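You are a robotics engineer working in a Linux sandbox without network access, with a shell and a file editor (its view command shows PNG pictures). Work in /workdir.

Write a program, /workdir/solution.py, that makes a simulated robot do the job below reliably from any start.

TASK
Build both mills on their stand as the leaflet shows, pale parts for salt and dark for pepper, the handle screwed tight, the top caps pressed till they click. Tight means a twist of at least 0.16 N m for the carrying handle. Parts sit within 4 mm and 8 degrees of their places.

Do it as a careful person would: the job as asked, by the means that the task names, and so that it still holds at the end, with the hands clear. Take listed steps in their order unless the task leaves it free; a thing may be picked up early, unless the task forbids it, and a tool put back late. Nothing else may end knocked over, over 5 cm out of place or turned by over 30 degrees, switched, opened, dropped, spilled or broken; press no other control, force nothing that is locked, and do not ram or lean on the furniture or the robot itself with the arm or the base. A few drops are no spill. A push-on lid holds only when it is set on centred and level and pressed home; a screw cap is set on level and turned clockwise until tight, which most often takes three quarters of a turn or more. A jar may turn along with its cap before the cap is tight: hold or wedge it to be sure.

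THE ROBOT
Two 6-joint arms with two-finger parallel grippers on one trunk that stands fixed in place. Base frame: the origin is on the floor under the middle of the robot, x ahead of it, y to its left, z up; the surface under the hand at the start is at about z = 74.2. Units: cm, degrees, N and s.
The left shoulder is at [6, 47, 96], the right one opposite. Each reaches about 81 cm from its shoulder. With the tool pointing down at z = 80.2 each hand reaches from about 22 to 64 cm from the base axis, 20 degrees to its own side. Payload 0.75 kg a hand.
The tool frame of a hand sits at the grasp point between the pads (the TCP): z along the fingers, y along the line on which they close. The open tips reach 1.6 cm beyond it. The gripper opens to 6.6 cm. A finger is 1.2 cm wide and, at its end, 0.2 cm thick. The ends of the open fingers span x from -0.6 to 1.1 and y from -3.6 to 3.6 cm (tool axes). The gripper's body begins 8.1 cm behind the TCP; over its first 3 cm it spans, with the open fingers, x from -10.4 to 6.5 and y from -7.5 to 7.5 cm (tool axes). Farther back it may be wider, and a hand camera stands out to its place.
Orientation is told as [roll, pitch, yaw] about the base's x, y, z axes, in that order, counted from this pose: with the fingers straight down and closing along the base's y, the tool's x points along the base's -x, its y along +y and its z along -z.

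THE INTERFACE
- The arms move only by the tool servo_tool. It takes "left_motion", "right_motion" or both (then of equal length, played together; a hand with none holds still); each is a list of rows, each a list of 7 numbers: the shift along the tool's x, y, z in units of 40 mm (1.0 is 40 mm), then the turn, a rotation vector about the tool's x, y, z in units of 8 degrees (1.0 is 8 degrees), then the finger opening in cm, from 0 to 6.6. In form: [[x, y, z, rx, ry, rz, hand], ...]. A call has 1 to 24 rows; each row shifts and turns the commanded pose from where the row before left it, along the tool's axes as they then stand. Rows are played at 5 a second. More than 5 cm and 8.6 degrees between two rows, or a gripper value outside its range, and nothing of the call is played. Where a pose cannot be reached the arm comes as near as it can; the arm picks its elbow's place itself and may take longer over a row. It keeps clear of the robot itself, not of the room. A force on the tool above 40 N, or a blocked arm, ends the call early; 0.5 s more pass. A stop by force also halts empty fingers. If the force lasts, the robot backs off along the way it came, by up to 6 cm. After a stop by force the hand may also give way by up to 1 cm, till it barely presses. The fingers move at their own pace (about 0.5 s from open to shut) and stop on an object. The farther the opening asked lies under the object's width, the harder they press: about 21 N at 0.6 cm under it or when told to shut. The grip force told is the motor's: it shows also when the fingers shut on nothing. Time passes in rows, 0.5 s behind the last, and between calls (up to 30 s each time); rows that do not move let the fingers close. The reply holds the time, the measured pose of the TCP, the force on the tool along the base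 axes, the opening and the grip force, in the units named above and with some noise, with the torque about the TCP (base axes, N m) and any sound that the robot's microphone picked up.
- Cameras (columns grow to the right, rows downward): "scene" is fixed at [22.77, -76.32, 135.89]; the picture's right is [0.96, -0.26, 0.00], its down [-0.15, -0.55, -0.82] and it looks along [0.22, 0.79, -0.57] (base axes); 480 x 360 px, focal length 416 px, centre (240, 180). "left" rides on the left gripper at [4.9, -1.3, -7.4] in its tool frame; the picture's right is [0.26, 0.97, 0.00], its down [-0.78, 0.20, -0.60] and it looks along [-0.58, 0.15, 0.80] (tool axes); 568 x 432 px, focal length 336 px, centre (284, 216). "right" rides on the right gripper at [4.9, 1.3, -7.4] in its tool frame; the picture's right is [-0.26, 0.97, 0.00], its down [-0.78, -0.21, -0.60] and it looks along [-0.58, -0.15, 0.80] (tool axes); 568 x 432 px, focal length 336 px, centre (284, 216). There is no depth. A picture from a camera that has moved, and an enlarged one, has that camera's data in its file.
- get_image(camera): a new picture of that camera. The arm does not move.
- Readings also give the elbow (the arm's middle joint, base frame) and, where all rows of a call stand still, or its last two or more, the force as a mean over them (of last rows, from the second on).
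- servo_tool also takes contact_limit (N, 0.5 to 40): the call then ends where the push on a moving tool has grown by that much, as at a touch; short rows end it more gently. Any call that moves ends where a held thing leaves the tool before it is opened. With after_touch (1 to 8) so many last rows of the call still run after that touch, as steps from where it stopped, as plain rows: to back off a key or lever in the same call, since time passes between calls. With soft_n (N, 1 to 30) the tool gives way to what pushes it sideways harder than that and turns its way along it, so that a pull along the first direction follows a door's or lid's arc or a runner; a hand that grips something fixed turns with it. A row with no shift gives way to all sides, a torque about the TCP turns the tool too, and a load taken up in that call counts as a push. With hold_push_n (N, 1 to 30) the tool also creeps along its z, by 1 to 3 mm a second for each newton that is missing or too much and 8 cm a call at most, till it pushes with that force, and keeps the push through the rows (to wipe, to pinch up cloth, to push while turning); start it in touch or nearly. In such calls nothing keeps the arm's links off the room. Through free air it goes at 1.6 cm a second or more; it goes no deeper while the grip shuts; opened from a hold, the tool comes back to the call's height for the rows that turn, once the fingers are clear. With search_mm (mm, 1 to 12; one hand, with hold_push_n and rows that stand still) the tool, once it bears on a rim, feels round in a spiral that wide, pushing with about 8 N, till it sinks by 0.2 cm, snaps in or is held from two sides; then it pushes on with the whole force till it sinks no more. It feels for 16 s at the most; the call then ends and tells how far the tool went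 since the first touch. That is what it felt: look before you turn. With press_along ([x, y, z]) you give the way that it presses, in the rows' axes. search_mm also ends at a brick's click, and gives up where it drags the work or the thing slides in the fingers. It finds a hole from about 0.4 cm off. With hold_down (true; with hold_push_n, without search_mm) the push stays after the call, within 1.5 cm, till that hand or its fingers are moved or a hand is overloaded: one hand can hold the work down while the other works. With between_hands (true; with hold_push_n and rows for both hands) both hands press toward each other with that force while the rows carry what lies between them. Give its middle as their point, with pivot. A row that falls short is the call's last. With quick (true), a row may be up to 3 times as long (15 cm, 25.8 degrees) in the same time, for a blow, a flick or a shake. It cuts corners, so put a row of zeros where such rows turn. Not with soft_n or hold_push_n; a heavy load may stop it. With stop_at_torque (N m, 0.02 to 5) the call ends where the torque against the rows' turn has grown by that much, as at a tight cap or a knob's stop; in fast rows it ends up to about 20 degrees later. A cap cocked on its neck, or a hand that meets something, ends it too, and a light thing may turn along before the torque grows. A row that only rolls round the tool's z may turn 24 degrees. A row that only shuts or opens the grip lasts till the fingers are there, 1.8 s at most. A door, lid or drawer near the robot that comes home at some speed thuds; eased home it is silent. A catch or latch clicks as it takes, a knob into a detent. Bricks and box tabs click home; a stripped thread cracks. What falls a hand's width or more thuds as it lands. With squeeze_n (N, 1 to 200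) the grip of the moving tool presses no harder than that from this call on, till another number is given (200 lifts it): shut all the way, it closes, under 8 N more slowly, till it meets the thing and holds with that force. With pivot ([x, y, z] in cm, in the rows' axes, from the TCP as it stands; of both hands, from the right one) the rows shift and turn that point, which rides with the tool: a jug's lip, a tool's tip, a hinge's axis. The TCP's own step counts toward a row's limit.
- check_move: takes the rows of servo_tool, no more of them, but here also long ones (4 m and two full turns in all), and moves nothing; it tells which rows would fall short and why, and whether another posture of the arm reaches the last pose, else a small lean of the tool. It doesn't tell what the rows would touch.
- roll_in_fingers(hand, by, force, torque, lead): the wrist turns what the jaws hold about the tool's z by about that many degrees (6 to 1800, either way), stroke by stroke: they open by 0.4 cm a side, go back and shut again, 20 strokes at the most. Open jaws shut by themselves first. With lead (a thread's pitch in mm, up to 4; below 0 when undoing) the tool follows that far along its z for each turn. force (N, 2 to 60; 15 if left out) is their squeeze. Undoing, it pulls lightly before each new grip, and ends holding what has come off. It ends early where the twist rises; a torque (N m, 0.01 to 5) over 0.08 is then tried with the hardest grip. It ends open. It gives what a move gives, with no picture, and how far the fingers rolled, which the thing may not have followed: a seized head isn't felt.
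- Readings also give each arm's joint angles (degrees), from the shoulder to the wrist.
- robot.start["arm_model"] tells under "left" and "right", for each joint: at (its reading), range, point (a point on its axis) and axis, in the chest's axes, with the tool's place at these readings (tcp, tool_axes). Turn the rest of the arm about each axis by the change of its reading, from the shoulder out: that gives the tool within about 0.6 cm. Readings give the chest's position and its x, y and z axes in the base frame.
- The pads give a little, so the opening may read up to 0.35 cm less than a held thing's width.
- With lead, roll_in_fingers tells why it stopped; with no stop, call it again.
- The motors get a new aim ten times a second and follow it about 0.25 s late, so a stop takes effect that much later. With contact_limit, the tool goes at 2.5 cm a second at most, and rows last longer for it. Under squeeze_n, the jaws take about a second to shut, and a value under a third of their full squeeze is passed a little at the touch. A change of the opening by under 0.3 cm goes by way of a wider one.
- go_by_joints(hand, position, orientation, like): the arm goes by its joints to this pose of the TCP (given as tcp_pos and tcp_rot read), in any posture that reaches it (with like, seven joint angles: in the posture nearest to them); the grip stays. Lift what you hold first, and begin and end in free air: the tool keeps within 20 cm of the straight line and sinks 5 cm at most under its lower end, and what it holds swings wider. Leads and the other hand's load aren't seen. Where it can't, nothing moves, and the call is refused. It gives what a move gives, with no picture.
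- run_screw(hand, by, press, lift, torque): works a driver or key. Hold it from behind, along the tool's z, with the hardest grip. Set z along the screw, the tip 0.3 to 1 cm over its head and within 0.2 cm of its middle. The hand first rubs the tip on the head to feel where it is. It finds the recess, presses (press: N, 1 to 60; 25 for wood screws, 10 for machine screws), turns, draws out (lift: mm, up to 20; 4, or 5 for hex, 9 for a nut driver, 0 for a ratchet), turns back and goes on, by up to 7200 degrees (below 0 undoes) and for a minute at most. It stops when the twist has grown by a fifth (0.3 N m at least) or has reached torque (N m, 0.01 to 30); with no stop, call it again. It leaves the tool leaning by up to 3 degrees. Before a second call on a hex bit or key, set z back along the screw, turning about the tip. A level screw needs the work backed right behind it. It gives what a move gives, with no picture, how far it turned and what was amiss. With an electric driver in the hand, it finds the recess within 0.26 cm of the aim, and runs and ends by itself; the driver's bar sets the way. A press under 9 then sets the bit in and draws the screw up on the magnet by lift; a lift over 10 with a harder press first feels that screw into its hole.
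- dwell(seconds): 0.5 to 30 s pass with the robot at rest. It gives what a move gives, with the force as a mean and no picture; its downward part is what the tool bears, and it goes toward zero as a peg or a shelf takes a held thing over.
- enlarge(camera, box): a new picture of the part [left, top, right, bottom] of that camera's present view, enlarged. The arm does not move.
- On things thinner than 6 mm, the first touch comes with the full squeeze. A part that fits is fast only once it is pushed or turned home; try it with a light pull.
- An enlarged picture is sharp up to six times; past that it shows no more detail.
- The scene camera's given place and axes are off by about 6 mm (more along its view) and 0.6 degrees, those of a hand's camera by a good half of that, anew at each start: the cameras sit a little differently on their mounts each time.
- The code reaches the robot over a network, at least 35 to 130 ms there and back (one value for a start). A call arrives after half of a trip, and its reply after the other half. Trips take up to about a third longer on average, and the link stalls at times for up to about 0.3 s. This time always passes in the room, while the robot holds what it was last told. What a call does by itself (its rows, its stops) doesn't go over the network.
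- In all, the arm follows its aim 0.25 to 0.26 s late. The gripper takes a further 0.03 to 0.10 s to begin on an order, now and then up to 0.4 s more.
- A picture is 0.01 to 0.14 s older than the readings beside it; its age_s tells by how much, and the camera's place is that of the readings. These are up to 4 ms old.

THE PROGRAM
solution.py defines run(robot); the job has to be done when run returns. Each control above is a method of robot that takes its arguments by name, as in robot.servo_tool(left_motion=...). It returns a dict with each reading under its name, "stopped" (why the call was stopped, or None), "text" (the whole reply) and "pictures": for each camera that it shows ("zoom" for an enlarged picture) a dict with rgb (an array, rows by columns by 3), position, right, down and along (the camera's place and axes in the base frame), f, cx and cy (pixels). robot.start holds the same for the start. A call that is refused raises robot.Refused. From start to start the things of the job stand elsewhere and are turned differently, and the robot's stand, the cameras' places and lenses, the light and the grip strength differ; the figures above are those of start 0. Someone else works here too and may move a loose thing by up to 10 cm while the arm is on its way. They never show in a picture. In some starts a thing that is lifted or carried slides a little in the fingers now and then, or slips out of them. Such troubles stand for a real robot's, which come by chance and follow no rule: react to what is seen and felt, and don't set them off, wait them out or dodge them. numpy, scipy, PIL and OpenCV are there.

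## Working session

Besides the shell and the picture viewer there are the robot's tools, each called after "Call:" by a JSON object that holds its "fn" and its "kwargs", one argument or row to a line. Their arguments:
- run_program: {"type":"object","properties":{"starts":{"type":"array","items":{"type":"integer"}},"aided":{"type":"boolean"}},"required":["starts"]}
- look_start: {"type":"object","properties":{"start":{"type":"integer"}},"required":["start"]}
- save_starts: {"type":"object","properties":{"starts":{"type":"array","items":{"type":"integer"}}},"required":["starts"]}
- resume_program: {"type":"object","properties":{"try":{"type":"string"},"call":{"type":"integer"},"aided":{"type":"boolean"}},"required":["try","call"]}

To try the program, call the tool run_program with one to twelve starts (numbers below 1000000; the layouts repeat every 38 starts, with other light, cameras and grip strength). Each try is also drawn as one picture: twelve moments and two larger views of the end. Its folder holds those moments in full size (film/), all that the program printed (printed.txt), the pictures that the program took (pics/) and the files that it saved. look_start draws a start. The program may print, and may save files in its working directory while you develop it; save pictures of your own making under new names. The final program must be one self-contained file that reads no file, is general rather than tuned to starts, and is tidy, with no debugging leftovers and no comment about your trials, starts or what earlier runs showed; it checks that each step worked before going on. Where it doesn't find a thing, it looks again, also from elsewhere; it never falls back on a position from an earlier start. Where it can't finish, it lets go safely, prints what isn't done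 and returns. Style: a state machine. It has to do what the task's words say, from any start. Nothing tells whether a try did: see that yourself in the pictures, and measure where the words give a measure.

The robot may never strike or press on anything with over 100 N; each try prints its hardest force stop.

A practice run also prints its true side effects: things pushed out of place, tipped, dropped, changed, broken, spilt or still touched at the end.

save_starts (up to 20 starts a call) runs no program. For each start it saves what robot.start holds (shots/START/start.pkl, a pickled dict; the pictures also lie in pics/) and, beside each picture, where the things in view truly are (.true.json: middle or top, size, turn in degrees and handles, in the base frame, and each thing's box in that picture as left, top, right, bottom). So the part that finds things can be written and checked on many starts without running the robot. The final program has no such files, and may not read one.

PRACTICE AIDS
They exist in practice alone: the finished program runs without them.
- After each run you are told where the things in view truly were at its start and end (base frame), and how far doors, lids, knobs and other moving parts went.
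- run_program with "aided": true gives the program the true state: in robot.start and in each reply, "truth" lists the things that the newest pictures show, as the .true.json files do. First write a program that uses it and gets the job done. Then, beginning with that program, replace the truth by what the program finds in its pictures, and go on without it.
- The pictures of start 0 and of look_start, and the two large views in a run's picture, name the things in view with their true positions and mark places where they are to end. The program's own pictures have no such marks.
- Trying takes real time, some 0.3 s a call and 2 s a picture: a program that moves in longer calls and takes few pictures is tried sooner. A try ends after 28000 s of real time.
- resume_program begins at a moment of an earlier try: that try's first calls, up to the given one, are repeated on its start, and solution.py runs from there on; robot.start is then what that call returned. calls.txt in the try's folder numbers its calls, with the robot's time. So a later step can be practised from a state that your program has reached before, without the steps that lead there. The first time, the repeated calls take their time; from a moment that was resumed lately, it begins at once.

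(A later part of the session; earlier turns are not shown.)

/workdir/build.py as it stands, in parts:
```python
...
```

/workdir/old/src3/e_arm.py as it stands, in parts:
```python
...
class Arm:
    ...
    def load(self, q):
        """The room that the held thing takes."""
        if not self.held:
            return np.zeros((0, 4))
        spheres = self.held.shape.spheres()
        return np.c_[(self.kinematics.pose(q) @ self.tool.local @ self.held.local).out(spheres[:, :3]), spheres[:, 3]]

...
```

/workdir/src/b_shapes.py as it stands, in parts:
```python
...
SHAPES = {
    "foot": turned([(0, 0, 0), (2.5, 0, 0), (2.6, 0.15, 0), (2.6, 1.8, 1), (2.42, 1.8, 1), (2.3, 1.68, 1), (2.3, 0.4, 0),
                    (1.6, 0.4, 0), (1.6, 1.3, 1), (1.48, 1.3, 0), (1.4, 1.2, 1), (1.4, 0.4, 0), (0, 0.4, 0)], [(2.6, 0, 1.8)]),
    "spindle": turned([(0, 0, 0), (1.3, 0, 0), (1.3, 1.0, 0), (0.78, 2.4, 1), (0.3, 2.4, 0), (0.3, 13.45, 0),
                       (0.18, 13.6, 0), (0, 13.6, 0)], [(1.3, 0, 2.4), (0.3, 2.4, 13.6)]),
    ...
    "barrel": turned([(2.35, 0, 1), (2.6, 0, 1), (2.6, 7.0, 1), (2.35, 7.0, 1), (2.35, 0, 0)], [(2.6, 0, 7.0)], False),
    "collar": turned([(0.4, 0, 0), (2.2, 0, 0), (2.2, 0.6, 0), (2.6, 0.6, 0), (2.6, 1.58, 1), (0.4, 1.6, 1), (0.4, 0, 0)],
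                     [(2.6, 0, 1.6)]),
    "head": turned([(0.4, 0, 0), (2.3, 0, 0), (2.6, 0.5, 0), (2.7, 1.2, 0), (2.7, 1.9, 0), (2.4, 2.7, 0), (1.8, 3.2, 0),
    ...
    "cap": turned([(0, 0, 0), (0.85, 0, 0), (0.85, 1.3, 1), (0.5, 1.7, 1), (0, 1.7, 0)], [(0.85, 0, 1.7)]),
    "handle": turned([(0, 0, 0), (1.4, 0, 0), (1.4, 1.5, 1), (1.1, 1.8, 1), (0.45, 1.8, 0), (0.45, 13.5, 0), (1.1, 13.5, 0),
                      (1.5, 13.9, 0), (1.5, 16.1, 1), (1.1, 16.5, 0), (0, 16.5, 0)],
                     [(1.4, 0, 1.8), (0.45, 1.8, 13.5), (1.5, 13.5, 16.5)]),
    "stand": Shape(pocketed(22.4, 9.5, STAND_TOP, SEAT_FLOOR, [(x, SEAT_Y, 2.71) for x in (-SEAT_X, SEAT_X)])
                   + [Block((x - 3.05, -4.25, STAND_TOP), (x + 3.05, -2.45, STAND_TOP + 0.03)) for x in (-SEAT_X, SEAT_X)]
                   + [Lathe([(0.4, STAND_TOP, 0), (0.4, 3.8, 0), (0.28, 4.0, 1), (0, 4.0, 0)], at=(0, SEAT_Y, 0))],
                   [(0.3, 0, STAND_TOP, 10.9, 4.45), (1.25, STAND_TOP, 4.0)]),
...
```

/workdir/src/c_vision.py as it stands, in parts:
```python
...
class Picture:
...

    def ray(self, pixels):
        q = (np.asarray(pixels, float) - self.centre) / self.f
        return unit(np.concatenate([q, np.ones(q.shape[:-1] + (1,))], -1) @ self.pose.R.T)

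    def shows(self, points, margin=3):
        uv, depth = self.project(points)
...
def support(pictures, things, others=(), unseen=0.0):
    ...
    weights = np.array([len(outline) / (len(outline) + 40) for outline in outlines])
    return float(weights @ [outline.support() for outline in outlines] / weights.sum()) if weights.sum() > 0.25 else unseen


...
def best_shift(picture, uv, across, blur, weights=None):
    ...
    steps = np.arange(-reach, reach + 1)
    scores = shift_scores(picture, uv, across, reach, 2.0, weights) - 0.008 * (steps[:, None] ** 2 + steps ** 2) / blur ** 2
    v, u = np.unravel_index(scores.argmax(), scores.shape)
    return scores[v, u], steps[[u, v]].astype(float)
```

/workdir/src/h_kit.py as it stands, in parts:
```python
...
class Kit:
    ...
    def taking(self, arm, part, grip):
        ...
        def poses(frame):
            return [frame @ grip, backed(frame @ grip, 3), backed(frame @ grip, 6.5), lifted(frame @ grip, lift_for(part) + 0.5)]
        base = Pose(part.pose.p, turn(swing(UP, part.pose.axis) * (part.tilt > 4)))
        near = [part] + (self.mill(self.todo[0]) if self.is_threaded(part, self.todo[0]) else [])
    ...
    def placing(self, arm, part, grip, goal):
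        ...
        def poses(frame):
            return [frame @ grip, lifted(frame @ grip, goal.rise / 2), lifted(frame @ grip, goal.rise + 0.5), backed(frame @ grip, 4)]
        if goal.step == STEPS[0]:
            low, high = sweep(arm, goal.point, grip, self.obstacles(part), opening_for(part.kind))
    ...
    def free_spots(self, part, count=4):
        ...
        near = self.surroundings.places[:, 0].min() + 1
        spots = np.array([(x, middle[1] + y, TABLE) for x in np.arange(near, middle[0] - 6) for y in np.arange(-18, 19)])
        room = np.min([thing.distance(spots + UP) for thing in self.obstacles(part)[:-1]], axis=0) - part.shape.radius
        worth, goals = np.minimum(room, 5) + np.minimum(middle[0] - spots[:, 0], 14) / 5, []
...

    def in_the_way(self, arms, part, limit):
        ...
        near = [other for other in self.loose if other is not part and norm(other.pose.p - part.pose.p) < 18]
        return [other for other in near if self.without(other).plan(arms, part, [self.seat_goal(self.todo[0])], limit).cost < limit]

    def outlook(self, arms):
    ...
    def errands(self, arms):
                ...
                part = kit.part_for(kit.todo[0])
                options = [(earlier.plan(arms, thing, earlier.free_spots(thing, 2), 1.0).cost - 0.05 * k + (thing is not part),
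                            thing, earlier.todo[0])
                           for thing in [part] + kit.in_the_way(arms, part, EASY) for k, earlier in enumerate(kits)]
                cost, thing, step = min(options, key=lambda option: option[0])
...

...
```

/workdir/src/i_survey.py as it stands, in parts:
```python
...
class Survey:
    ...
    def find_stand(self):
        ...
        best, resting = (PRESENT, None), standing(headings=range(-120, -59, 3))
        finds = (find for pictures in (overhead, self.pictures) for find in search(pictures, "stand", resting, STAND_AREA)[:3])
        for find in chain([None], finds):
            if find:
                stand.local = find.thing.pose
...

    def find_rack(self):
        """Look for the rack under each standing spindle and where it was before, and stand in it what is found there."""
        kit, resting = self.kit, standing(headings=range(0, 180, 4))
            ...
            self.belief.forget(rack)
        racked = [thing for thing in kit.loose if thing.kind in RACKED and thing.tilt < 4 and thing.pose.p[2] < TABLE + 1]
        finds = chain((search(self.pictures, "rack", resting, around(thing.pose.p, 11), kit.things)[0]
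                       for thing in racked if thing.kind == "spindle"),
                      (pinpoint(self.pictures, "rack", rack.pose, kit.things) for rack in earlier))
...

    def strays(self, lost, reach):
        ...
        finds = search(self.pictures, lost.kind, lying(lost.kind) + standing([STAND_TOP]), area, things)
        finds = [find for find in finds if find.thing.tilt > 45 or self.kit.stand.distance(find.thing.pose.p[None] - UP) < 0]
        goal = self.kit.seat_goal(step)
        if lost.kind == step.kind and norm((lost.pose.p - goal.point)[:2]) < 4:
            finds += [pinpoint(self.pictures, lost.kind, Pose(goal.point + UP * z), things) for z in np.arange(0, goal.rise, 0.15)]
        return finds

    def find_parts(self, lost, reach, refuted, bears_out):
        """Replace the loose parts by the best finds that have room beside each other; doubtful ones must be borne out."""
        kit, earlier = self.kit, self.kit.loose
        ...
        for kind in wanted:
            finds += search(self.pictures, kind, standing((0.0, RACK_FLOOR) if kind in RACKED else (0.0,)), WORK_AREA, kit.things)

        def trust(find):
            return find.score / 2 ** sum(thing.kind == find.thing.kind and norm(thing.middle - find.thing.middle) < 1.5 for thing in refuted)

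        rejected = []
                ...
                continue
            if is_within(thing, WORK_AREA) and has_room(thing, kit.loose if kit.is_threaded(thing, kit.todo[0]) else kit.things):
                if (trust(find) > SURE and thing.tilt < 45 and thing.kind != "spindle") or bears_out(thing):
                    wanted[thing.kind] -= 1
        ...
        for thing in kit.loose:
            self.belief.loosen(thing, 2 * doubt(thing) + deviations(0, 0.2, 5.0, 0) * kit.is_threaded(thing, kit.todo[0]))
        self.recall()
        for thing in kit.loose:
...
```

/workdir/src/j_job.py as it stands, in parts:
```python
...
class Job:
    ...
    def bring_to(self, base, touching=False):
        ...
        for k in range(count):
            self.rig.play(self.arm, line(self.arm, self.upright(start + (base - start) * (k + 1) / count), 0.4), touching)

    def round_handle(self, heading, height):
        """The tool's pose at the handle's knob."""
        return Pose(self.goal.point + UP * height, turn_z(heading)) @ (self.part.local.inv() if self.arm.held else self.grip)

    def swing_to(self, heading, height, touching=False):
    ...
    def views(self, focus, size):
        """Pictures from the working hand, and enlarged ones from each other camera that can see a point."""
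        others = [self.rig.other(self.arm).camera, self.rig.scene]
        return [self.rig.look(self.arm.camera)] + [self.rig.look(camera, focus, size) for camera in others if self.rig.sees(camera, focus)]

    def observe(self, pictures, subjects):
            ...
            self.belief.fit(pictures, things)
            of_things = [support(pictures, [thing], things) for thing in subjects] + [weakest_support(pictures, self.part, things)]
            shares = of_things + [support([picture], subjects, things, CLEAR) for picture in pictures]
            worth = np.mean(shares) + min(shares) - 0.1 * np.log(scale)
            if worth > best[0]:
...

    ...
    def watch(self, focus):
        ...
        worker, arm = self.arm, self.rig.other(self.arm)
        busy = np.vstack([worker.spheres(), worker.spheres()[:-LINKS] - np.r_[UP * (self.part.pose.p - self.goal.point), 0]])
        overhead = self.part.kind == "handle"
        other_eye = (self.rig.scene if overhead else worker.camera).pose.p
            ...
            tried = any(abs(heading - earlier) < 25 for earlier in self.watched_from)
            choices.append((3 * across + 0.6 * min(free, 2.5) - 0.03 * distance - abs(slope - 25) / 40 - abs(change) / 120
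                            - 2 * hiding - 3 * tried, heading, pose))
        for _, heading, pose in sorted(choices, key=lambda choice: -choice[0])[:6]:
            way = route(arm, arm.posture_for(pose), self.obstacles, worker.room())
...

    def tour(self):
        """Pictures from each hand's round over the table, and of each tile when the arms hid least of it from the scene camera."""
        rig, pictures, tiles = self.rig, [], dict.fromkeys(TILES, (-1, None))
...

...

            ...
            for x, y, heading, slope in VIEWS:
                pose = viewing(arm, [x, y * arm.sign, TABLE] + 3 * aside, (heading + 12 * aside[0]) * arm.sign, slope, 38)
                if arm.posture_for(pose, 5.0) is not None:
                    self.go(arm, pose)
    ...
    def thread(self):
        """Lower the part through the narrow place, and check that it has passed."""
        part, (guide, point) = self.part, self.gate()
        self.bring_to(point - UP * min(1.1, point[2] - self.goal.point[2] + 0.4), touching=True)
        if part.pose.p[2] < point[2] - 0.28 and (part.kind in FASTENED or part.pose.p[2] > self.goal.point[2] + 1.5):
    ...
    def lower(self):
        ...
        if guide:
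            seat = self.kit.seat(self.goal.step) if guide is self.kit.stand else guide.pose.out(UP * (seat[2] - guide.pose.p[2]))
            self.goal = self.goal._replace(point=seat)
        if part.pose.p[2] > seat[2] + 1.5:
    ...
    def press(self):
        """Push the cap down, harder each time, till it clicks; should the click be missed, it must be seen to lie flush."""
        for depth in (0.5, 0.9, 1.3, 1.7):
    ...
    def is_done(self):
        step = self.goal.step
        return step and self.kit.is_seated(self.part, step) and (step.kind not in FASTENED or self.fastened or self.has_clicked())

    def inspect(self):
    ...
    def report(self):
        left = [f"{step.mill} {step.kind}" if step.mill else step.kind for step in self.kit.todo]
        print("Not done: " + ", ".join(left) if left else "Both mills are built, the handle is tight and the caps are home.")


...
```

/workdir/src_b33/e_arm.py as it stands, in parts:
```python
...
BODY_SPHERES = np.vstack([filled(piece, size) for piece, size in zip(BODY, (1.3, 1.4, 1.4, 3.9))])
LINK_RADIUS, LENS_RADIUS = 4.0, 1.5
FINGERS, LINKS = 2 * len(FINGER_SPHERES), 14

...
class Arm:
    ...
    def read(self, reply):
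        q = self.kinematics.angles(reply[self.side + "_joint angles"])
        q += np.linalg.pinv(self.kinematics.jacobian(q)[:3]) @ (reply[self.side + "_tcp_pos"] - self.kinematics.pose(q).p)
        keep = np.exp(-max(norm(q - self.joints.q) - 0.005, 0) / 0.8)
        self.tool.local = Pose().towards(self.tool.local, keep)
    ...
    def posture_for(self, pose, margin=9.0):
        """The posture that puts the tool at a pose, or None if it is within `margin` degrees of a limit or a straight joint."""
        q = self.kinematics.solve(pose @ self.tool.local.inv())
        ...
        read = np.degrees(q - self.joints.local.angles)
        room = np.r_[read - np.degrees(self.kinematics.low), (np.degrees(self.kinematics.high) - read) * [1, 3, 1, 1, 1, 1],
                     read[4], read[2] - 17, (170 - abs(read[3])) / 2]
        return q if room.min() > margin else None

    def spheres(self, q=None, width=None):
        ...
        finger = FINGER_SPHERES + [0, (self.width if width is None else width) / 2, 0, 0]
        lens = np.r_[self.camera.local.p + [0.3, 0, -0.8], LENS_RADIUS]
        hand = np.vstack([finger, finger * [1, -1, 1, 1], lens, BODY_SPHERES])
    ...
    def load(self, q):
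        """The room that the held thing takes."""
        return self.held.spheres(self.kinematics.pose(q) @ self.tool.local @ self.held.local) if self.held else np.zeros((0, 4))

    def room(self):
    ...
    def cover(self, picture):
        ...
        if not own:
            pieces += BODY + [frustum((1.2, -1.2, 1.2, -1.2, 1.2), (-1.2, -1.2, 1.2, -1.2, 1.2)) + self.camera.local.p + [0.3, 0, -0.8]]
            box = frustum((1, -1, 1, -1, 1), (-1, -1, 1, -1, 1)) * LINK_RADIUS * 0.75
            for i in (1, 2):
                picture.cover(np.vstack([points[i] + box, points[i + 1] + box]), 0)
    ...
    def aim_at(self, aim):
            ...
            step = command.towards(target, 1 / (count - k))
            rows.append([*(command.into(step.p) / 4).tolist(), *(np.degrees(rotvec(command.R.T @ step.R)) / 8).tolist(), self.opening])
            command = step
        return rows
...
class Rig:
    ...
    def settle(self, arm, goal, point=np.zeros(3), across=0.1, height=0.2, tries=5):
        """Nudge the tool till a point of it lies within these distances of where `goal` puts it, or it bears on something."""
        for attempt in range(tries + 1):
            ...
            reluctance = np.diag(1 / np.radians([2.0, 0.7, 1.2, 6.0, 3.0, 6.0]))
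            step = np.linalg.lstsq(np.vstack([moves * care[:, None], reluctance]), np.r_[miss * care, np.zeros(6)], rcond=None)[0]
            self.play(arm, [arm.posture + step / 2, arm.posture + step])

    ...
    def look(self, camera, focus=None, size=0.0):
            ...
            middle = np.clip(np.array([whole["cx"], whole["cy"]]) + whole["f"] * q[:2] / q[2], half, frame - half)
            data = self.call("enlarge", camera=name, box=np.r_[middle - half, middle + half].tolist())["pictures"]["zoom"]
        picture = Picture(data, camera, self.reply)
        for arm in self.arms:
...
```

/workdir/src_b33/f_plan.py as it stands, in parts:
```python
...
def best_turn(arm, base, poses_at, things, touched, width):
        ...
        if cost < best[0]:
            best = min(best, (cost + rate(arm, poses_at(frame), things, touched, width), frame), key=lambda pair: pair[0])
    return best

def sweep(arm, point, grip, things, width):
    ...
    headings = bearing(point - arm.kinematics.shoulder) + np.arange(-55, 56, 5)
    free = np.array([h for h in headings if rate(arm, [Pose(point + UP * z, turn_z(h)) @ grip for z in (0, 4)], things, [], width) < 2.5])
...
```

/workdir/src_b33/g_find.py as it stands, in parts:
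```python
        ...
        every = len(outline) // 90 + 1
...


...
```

```bash
cd /workdir; cp -r src src_b34; cat > tmp/wrap.py <<'EOF'
def sub(f,a,b):
    f='src/'+f; s=open(f).read(); assert s.count(a)==1,(f,a,s.count(a)); open(f,'w').write(s.replace(a,b))
f='b_shapes.py'
sub(f,'''(2.3, 1.68, 1), (2.3, 0.4, 0),
                    (1.6, 0.4, 0), (1.6, 1.3, 1), (1.48, 1.3, 0), (1.4, 1.2, 1), (1.4, 0.4, 0), (0, 0.4, 0)], [(2.6, 0, 1.8)]),''',
'''(2.3, 1.68, 1),
                    (2.3, 0.4, 0), (1.6, 0.4, 0), (1.6, 1.3, 1), (1.48, 1.3, 0), (1.4, 1.2, 1), (1.4, 0.4, 0),
                    (0, 0.4, 0)], [(2.6, 0, 1.8)]),''')
sub(f,'''(0.4, 1.6, 1), (0.4, 0, 0)],
                     [(2.6, 0, 1.6)]),''','''(0.4, 1.6, 1),
                      (0.4, 0, 0)], [(2.6, 0, 1.6)]),''')
sub(f,''' (1.1, 13.5, 0),
                      (1.5, 13.9, 0)''','''
                      (1.1, 13.5, 0), (1.5, 13.9, 0)''')
sub(f,'''STAND_TOP + 0.03)) for x in (-SEAT_X, SEAT_X)]''','''STAND_TOP + 0.03))
                      for x in (-SEAT_X, SEAT_X)]''')
f='c_vision.py'
sub(f,'''    return float(weights @ [outline.support() for outline in outlines] / weights.sum()) if weights.sum() > 0.25 else unseen
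''','''    if weights.sum() <= 0.25:
        return unseen
    return float(weights @ [outline.support() for outline in outlines] / weights.sum())
''')
sub(f,'''    scores = shift_scores(picture, uv, across, reach, 2.0, weights) - 0.008 * (steps[:, None] ** 2 + steps ** 2) / blur ** 2
''','''    unlikeliness = 0.008 * (steps[:, None] ** 2 + steps ** 2) / blur ** 2
    scores = shift_scores(picture, uv, across, reach, 2.0, weights) - unlikeliness
''')
sub(f,'''    def ray(self, pixels):
        q = (np.asarray(pixels, float) - self.centre) / self.f
        return unit(np.concatenate([q, np.ones(q.shape[:-1] + (1,))], -1) @ self.pose.R.T)

''','')
f='e_arm.py'
sub(f,'''        q += np.linalg.pinv(self.kinematics.jacobian(q)[:3]) @ (reply[self.side + "_tcp_pos"] - self.kinematics.pose(q).p)
''','''        rounding = reply[self.side + "_tcp_pos"] - self.kinematics.pose(q).p
        q += np.linalg.pinv(self.kinematics.jacobian(q)[:3]) @ rounding
''')
sub(f,'''"""The posture that puts the tool at a pose, or None if it is within `margin` degrees of a limit or a straight joint."""''',
'''"""The posture that puts the tool at a pose; None if within `margin` degrees of a limit or a straight joint."""''')
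sub(f,'''        room = np.r_[read - np.degrees(self.kinematics.low), (np.degrees(self.kinematics.high) - read) * [1, 3, 1, 1, 1, 1],
                     read[4], read[2] - 17, (170 - abs(read[3])) / 2]
''','''        low, high = np.degrees([self.kinematics.low, self.kinematics.high])
        room = np.r_[read - low, (high - read) * [1, 3, 1, 1, 1, 1], read[4], read[2] - 17, (170 - abs(read[3])) / 2]
''')
sub(f,'''        return self.held.spheres(self.kinematics.pose(q) @ self.tool.local @ self.held.local) if self.held else np.zeros((0, 4))
''','''        if not self.held:
            return np.zeros((0, 4))
        return self.held.spheres(self.kinematics.pose(q) @ self.tool.local @ self.held.local)
''')
sub(f,'''            pieces += BODY + [frustum((1.2, -1.2, 1.2, -1.2, 1.2), (-1.2, -1.2, 1.2, -1.2, 1.2)) + self.camera.local.p + [0.3, 0, -0.8]]
            box = frustum((1, -1, 1, -1, 1), (-1, -1, 1, -1, 1)) * LINK_RADIUS * 0.75
''','''            pieces += BODY + [1.2 * CUBE + self.camera.local.p + LENS_MIDDLE]
            box = CUBE * LINK_RADIUS * 0.75
''')
sub(f,'''np.r_[self.camera.local.p + [0.3, 0, -0.8], LENS_RADIUS]''','''np.r_[self.camera.local.p + LENS_MIDDLE, LENS_RADIUS]''')
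sub(f,'''LINK_RADIUS, LENS_RADIUS = 4.0, 1.5
''','''CUBE = frustum((1, -1, 1, -1, 1), (-1, -1, 1, -1, 1))
LINK_RADIUS, LENS_RADIUS, LENS_MIDDLE = 4.0, 1.5, np.array([0.3, 0, -0.8])
''')
sub(f,'''            rows.append([*(command.into(step.p) / 4).tolist(), *(np.degrees(rotvec(command.R.T @ step.R)) / 8).tolist(), self.opening])
''','''            shift, spin = command.into(step.p) / 4, np.degrees(rotvec(command.R.T @ step.R)) / 8
            rows.append([*shift.tolist(), *spin.tolist(), self.opening])
''')
sub(f,'''"""Nudge the tool till a point of it lies within these distances of where `goal` puts it, or it bears on something."""''',
'''"""Nudge the tool till a point of it lies this close to where `goal` puts it, or it bears on something."""''')
sub(f,'''            step = np.linalg.lstsq(np.vstack([moves * care[:, None], reluctance]), np.r_[miss * care, np.zeros(6)], rcond=None)[0]
''','''            system, wanted = np.vstack([moves * care[:, None], reluctance]), np.r_[miss * care, np.zeros(6)]
            step = np.linalg.lstsq(system, wanted, rcond=None)[0]
''')
sub(f,'''            data = self.call("enlarge", camera=name, box=np.r_[middle - half, middle + half].tolist())["pictures"]["zoom"]
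''','''            box = np.r_[middle - half, middle + half].tolist()
            data = self.call("enlarge", camera=name, box=box)["pictures"]["zoom"]
''')
f='f_plan.py'
sub(f,'''            best = min(best, (cost + rate(arm, poses_at(frame), things, touched, width), frame), key=lambda pair: pair[0])
''','''            cost += rate(arm, poses_at(frame), things, touched, width)
            best = min(best, (cost, frame), key=lambda pair: pair[0])
''')
sub(f,'''    free = np.array([h for h in headings if rate(arm, [Pose(point + UP * z, turn_z(h)) @ grip for z in (0, 4)], things, [], width) < 2.5])
''','''    costs = [rate(arm, [Pose(point + UP * z, turn_z(h)) @ grip for z in (0, 4)], things, [], width) for h in headings]
    free = headings[np.array(costs) < 2.5]
''')
f='g_find.py'
sub(f,'''        q = picture.pose.into(outline.points[::every]).astype(np.float32)[:, None] + (shifts @ picture.pose.R).astype(np.float32)
        u, v = (np.round(q[..., k] / np.maximum(q[..., 2], 1) * picture.f + picture.centre[k]).astype(np.int32) for k in (0, 1))
''','''        points, bins = picture.pose.into(outline.points[::every]), direction_bins(outline.across[::every])
        q = points.astype(np.float32)[:, None] + (shifts @ picture.pose.R).astype(np.float32)
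        depth = np.maximum(q[..., 2], 1)
        u, v = (np.round(q[..., k] / depth * picture.f + picture.centre[k]).astype(np.int32) for k in (0, 1))
''')
sub(f,'[direction_bins(outline.across[::every])[:, None], v, u]','[bins[:, None], v, u]')
sub(f,'''    return all((other.distance(spheres[:, :3]) > np.maximum(spheres[:, 3] - 0.7, spheres[:, 3] / 2)).all() for other in solid)
''','''    needed = np.maximum(spheres[:, 3] - 0.7, spheres[:, 3] / 2)
    return all((other.distance(spheres[:, :3]) > needed).all() for other in solid)
''')
f='h_kit.py'
sub(f,'''            return [frame @ grip, backed(frame @ grip, 3), backed(frame @ grip, 6.5), lifted(frame @ grip, lift_for(part) + 0.5)]
''','''            tool = frame @ grip
            return [tool, backed(tool, 3), backed(tool, 6.5), lifted(tool, lift_for(part) + 0.5)]
''')
sub(f,'''            return [frame @ grip, lifted(frame @ grip, goal.rise / 2), lifted(frame @ grip, goal.rise + 0.5), backed(frame @ grip, 4)]
''','''            tool = frame @ grip
            return [tool, lifted(tool, goal.rise / 2), lifted(tool, goal.rise + 0.5), backed(tool, 4)]
''')
sub(f,'''        spots = np.array([(x, middle[1] + y, TABLE) for x in np.arange(near, middle[0] - 6) for y in np.arange(-18, 19)])
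''','''        spots = np.array([(x, middle[1] + y, TABLE) for x in np.arange(near, middle[0] - 6) for y in range(-18, 19)])
''')
sub(f,'''        return [other for other in near if self.without(other).plan(arms, part, [self.seat_goal(self.todo[0])], limit).cost < limit]
''','''        goals = [self.seat_goal(self.todo[0])]
        return [other for other in near if self.without(other).plan(arms, part, goals, limit).cost < limit]
''')
sub(f,'''                options = [(earlier.plan(arms, thing, earlier.free_spots(thing, 2), 1.0).cost - 0.05 * k + (thing is not part),
                            thing, earlier.todo[0])
''','''                options = [(earlier.plan(arms, thing, earlier.free_spots(thing, 2), 1.0).cost
                            - 0.05 * k + (thing is not part), thing, earlier.todo[0])
''')
f='i_survey.py'
sub(f,'''        finds = (find for pictures in (overhead, self.pictures) for find in search(pictures, "stand", resting, STAND_AREA)[:3])
''','''        finds = (find for pictures in (overhead, self.pictures)
                 for find in search(pictures, "stand", resting, STAND_AREA)[:3])
''')
sub(f,'''"""Look for the rack under each standing spindle and where it was before, and stand in it what is found there."""''',
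'''"""Look for the rack under each standing spindle and where it was before; what is in it stands on its floor."""''')
sub(f,'''        racked = [thing for thing in kit.loose if thing.kind in RACKED and thing.tilt < 4 and thing.pose.p[2] < TABLE + 1]
''','''        racked = [thing for thing in kit.loose
                  if thing.kind in RACKED and thing.tilt < 4 and thing.pose.p[2] < TABLE + 1]
''')
sub(f,'''        finds = [find for find in finds if find.thing.tilt > 45 or self.kit.stand.distance(find.thing.pose.p[None] - UP) < 0]
''','''        finds = [find for find in finds
                 if find.thing.tilt > 45 or self.kit.stand.distance(find.thing.pose.p[None] - UP) < 0]
''')
sub(f,'''            finds += [pinpoint(self.pictures, lost.kind, Pose(goal.point + UP * z), things) for z in np.arange(0, goal.rise, 0.15)]
''','''            finds += [pinpoint(self.pictures, lost.kind, Pose(goal.point + UP * height), things)
                      for height in np.arange(0, goal.rise, 0.15)]
''')
sub(f,'''"""Replace the loose parts by the best finds that have room beside each other; doubtful ones must be borne out."""''',
'''"""Replace the loose parts by the best finds that have room together; doubtful ones must be borne out."""''')
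sub(f,'''            finds += search(self.pictures, kind, standing((0.0, RACK_FLOOR) if kind in RACKED else (0.0,)), WORK_AREA, kit.things)
''','''            heights = (0.0, RACK_FLOOR) if kind in RACKED else (0.0,)
            finds += search(self.pictures, kind, standing(heights), WORK_AREA, kit.things)
''')
sub(f,'''            return find.score / 2 ** sum(thing.kind == find.thing.kind and norm(thing.middle - find.thing.middle) < 1.5 for thing in refuted)
''','''            alike = [thing for thing in refuted if thing.kind == find.thing.kind]
            return find.score / 2 ** sum(norm(thing.middle - find.thing.middle) < 1.5 for thing in alike)
''')
sub(f,'''            if is_within(thing, WORK_AREA) and has_room(thing, kit.loose if kit.is_threaded(thing, kit.todo[0]) else kit.things):
''','''            neighbours = kit.loose if kit.is_threaded(thing, kit.todo[0]) else kit.things
            if is_within(thing, WORK_AREA) and has_room(thing, neighbours):
''')
sub(f,'''            self.belief.loosen(thing, 2 * doubt(thing) + deviations(0, 0.2, 5.0, 0) * kit.is_threaded(thing, kit.todo[0]))
''','''            threaded = kit.is_threaded(thing, kit.todo[0])
            self.belief.loosen(thing, 2 * doubt(thing) + deviations(0, 0.2, 5.0, 0) * threaded)
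''')
f='j_job.py'
sub(f,'''            self.rig.play(self.arm, line(self.arm, self.upright(start + (base - start) * (k + 1) / count), 0.4), touching)
''','''            stage = self.upright(start + (base - start) * (k + 1) / count)
            self.rig.play(self.arm, line(self.arm, stage, 0.4), touching)
''')
sub(f,'''        return Pose(self.goal.point + UP * height, turn_z(heading)) @ (self.part.local.inv() if self.arm.held else self.grip)
''','''        grip = self.part.local.inv() if self.arm.held else self.grip
        return Pose(self.goal.point + UP * height, turn_z(heading)) @ grip
''')
sub(f,'''        others = [self.rig.other(self.arm).camera, self.rig.scene]
        return [self.rig.look(self.arm.camera)] + [self.rig.look(camera, focus, size) for camera in others if self.rig.sees(camera, focus)]
''','''        rig = self.rig
        others = [camera for camera in (rig.other(self.arm).camera, rig.scene) if rig.sees(camera, focus)]
        return [rig.look(self.arm.camera)] + [rig.look(camera, focus, size) for camera in others]
''')
sub(f,'''            of_things = [support(pictures, [thing], things) for thing in subjects] + [weakest_support(pictures, self.part, things)]
''','''            of_things = [support(pictures, [thing], things) for thing in subjects]
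            of_things.append(weakest_support(pictures, self.part, things))
''')
sub(f,'''        busy = np.vstack([worker.spheres(), worker.spheres()[:-LINKS] - np.r_[UP * (self.part.pose.p - self.goal.point), 0]])
''','''        descent = np.r_[UP * (self.part.pose.p - self.goal.point), 0]
        busy = np.vstack([worker.spheres(), worker.spheres()[:-LINKS] - descent])
''')
sub(f,'''            choices.append((3 * across + 0.6 * min(free, 2.5) - 0.03 * distance - abs(slope - 25) / 40 - abs(change) / 120
                            - 2 * hiding - 3 * tried, heading, pose))
''','''            worth = 3 * across + 0.6 * min(free, 2.5) - 0.03 * distance - abs(slope - 25) / 40 - abs(change) / 120
            choices.append((worth - 2 * hiding - 3 * tried, heading, pose))
''')
sub(f,'''"""Pictures from each hand's round over the table, and of each tile when the arms hid least of it from the scene camera."""''',
'''"""Pictures from each hand's round over the table, and scene pictures of each tile when it is least hidden."""''')
sub(f,'''                pose = viewing(arm, [x, y * arm.sign, TABLE] + 3 * aside, (heading + 12 * aside[0]) * arm.sign, slope, 38)
''','''                focus = [x, y * arm.sign, TABLE] + 3 * aside
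                pose = viewing(arm, focus, (heading + 12 * aside[0]) * arm.sign, slope, 38)
''')
sub(f,'''            seat = self.kit.seat(self.goal.step) if guide is self.kit.stand else guide.pose.out(UP * (seat[2] - guide.pose.p[2]))
''','''            on_guide = guide.pose.out(UP * (seat[2] - guide.pose.p[2]))
            seat = self.kit.seat(self.goal.step) if guide is self.kit.stand else on_guide
''')
sub(f,'''"""Push the cap down, harder each time, till it clicks; should the click be missed, it must be seen to lie flush."""''',
'''"""Push the cap down, harder each time, till it clicks; if no click is heard, it must be seen to lie flush."""''')
sub(f,'''        return step and self.kit.is_seated(self.part, step) and (step.kind not in FASTENED or self.fastened or self.has_clicked())
''','''        if not step or not self.kit.is_seated(self.part, step):
            return False
        return step.kind not in FASTENED or self.fastened or self.has_clicked()
''')
sub(f,'''        print("Not done: " + ", ".join(left) if left else "Both mills are built, the handle is tight and the caps are home.")
''','''        if left:
            print("Not done: " + ", ".join(left))
        else:
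            print("Both mills are built, the handle is tight and the caps are home.")
''')
sub(f,'''        part, (guide, point) = self.part, self.gate()
        self.bring_to(point - UP''','''        part, point = self.part, self.gate()[1]
        self.bring_to(point - UP''')
EOF
python3 tmp/wrap.py; awk 'length>120{print FILENAME":"FNR":"$0}' src/*.py; python3 build.py; python3 -c "import solution"; grep -n "def tour" -A24 src/j_job.py
```

```text
209:    def tour(self):
210-        """Pictures from each hand's round over the table, and scene pictures of each tile when it is least hidden."""
211-        rig, pictures, tiles = self.rig, [], dict.fromkeys(TILES, (-1, None))
212-        aside = min(self.troubles, 1) * turn_z(140 * self.troubles)[0]
213-
214-        def overlook():
215-            for tile in TILES:
216-                focus = np.r_[tile, TABLE + 3] + aside
217-                free = np.mean([rig.sees(rig.scene, focus + shift) for shift in lattice(14, 7)])
218-                if free > tiles[tile][0] + 0.1:
219-                    tiles[tile] = free, rig.look(rig.scene, focus, 14)
220-
221-        overlook()
222-        for arm in self.arms:
223-            for x, y, heading, slope in VIEWS:
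224-                focus = [x, y * arm.sign, TABLE] + 3 * aside
225-                pose = viewing(arm, focus, (heading + 12 * aside[0]) * arm.sign, slope, 38)
226-                if arm.posture_for(pose, 5.0) is not None:
227-                    self.go(arm, pose)
228-                    pictures.append(rig.look(arm.camera))
229-                    overlook()
230-            self.park(arm)
231-        return [picture for _, picture in tiles.values()] + pictures
232-
233-    # ---- States ----
```

```bash
cd /workdir; python3 build.py exp/debug.py; df -h /workdir | tail -1; du -sh runs
```

```text
/dev/vda        252G   12G   70G  15% /
11G	runs
```

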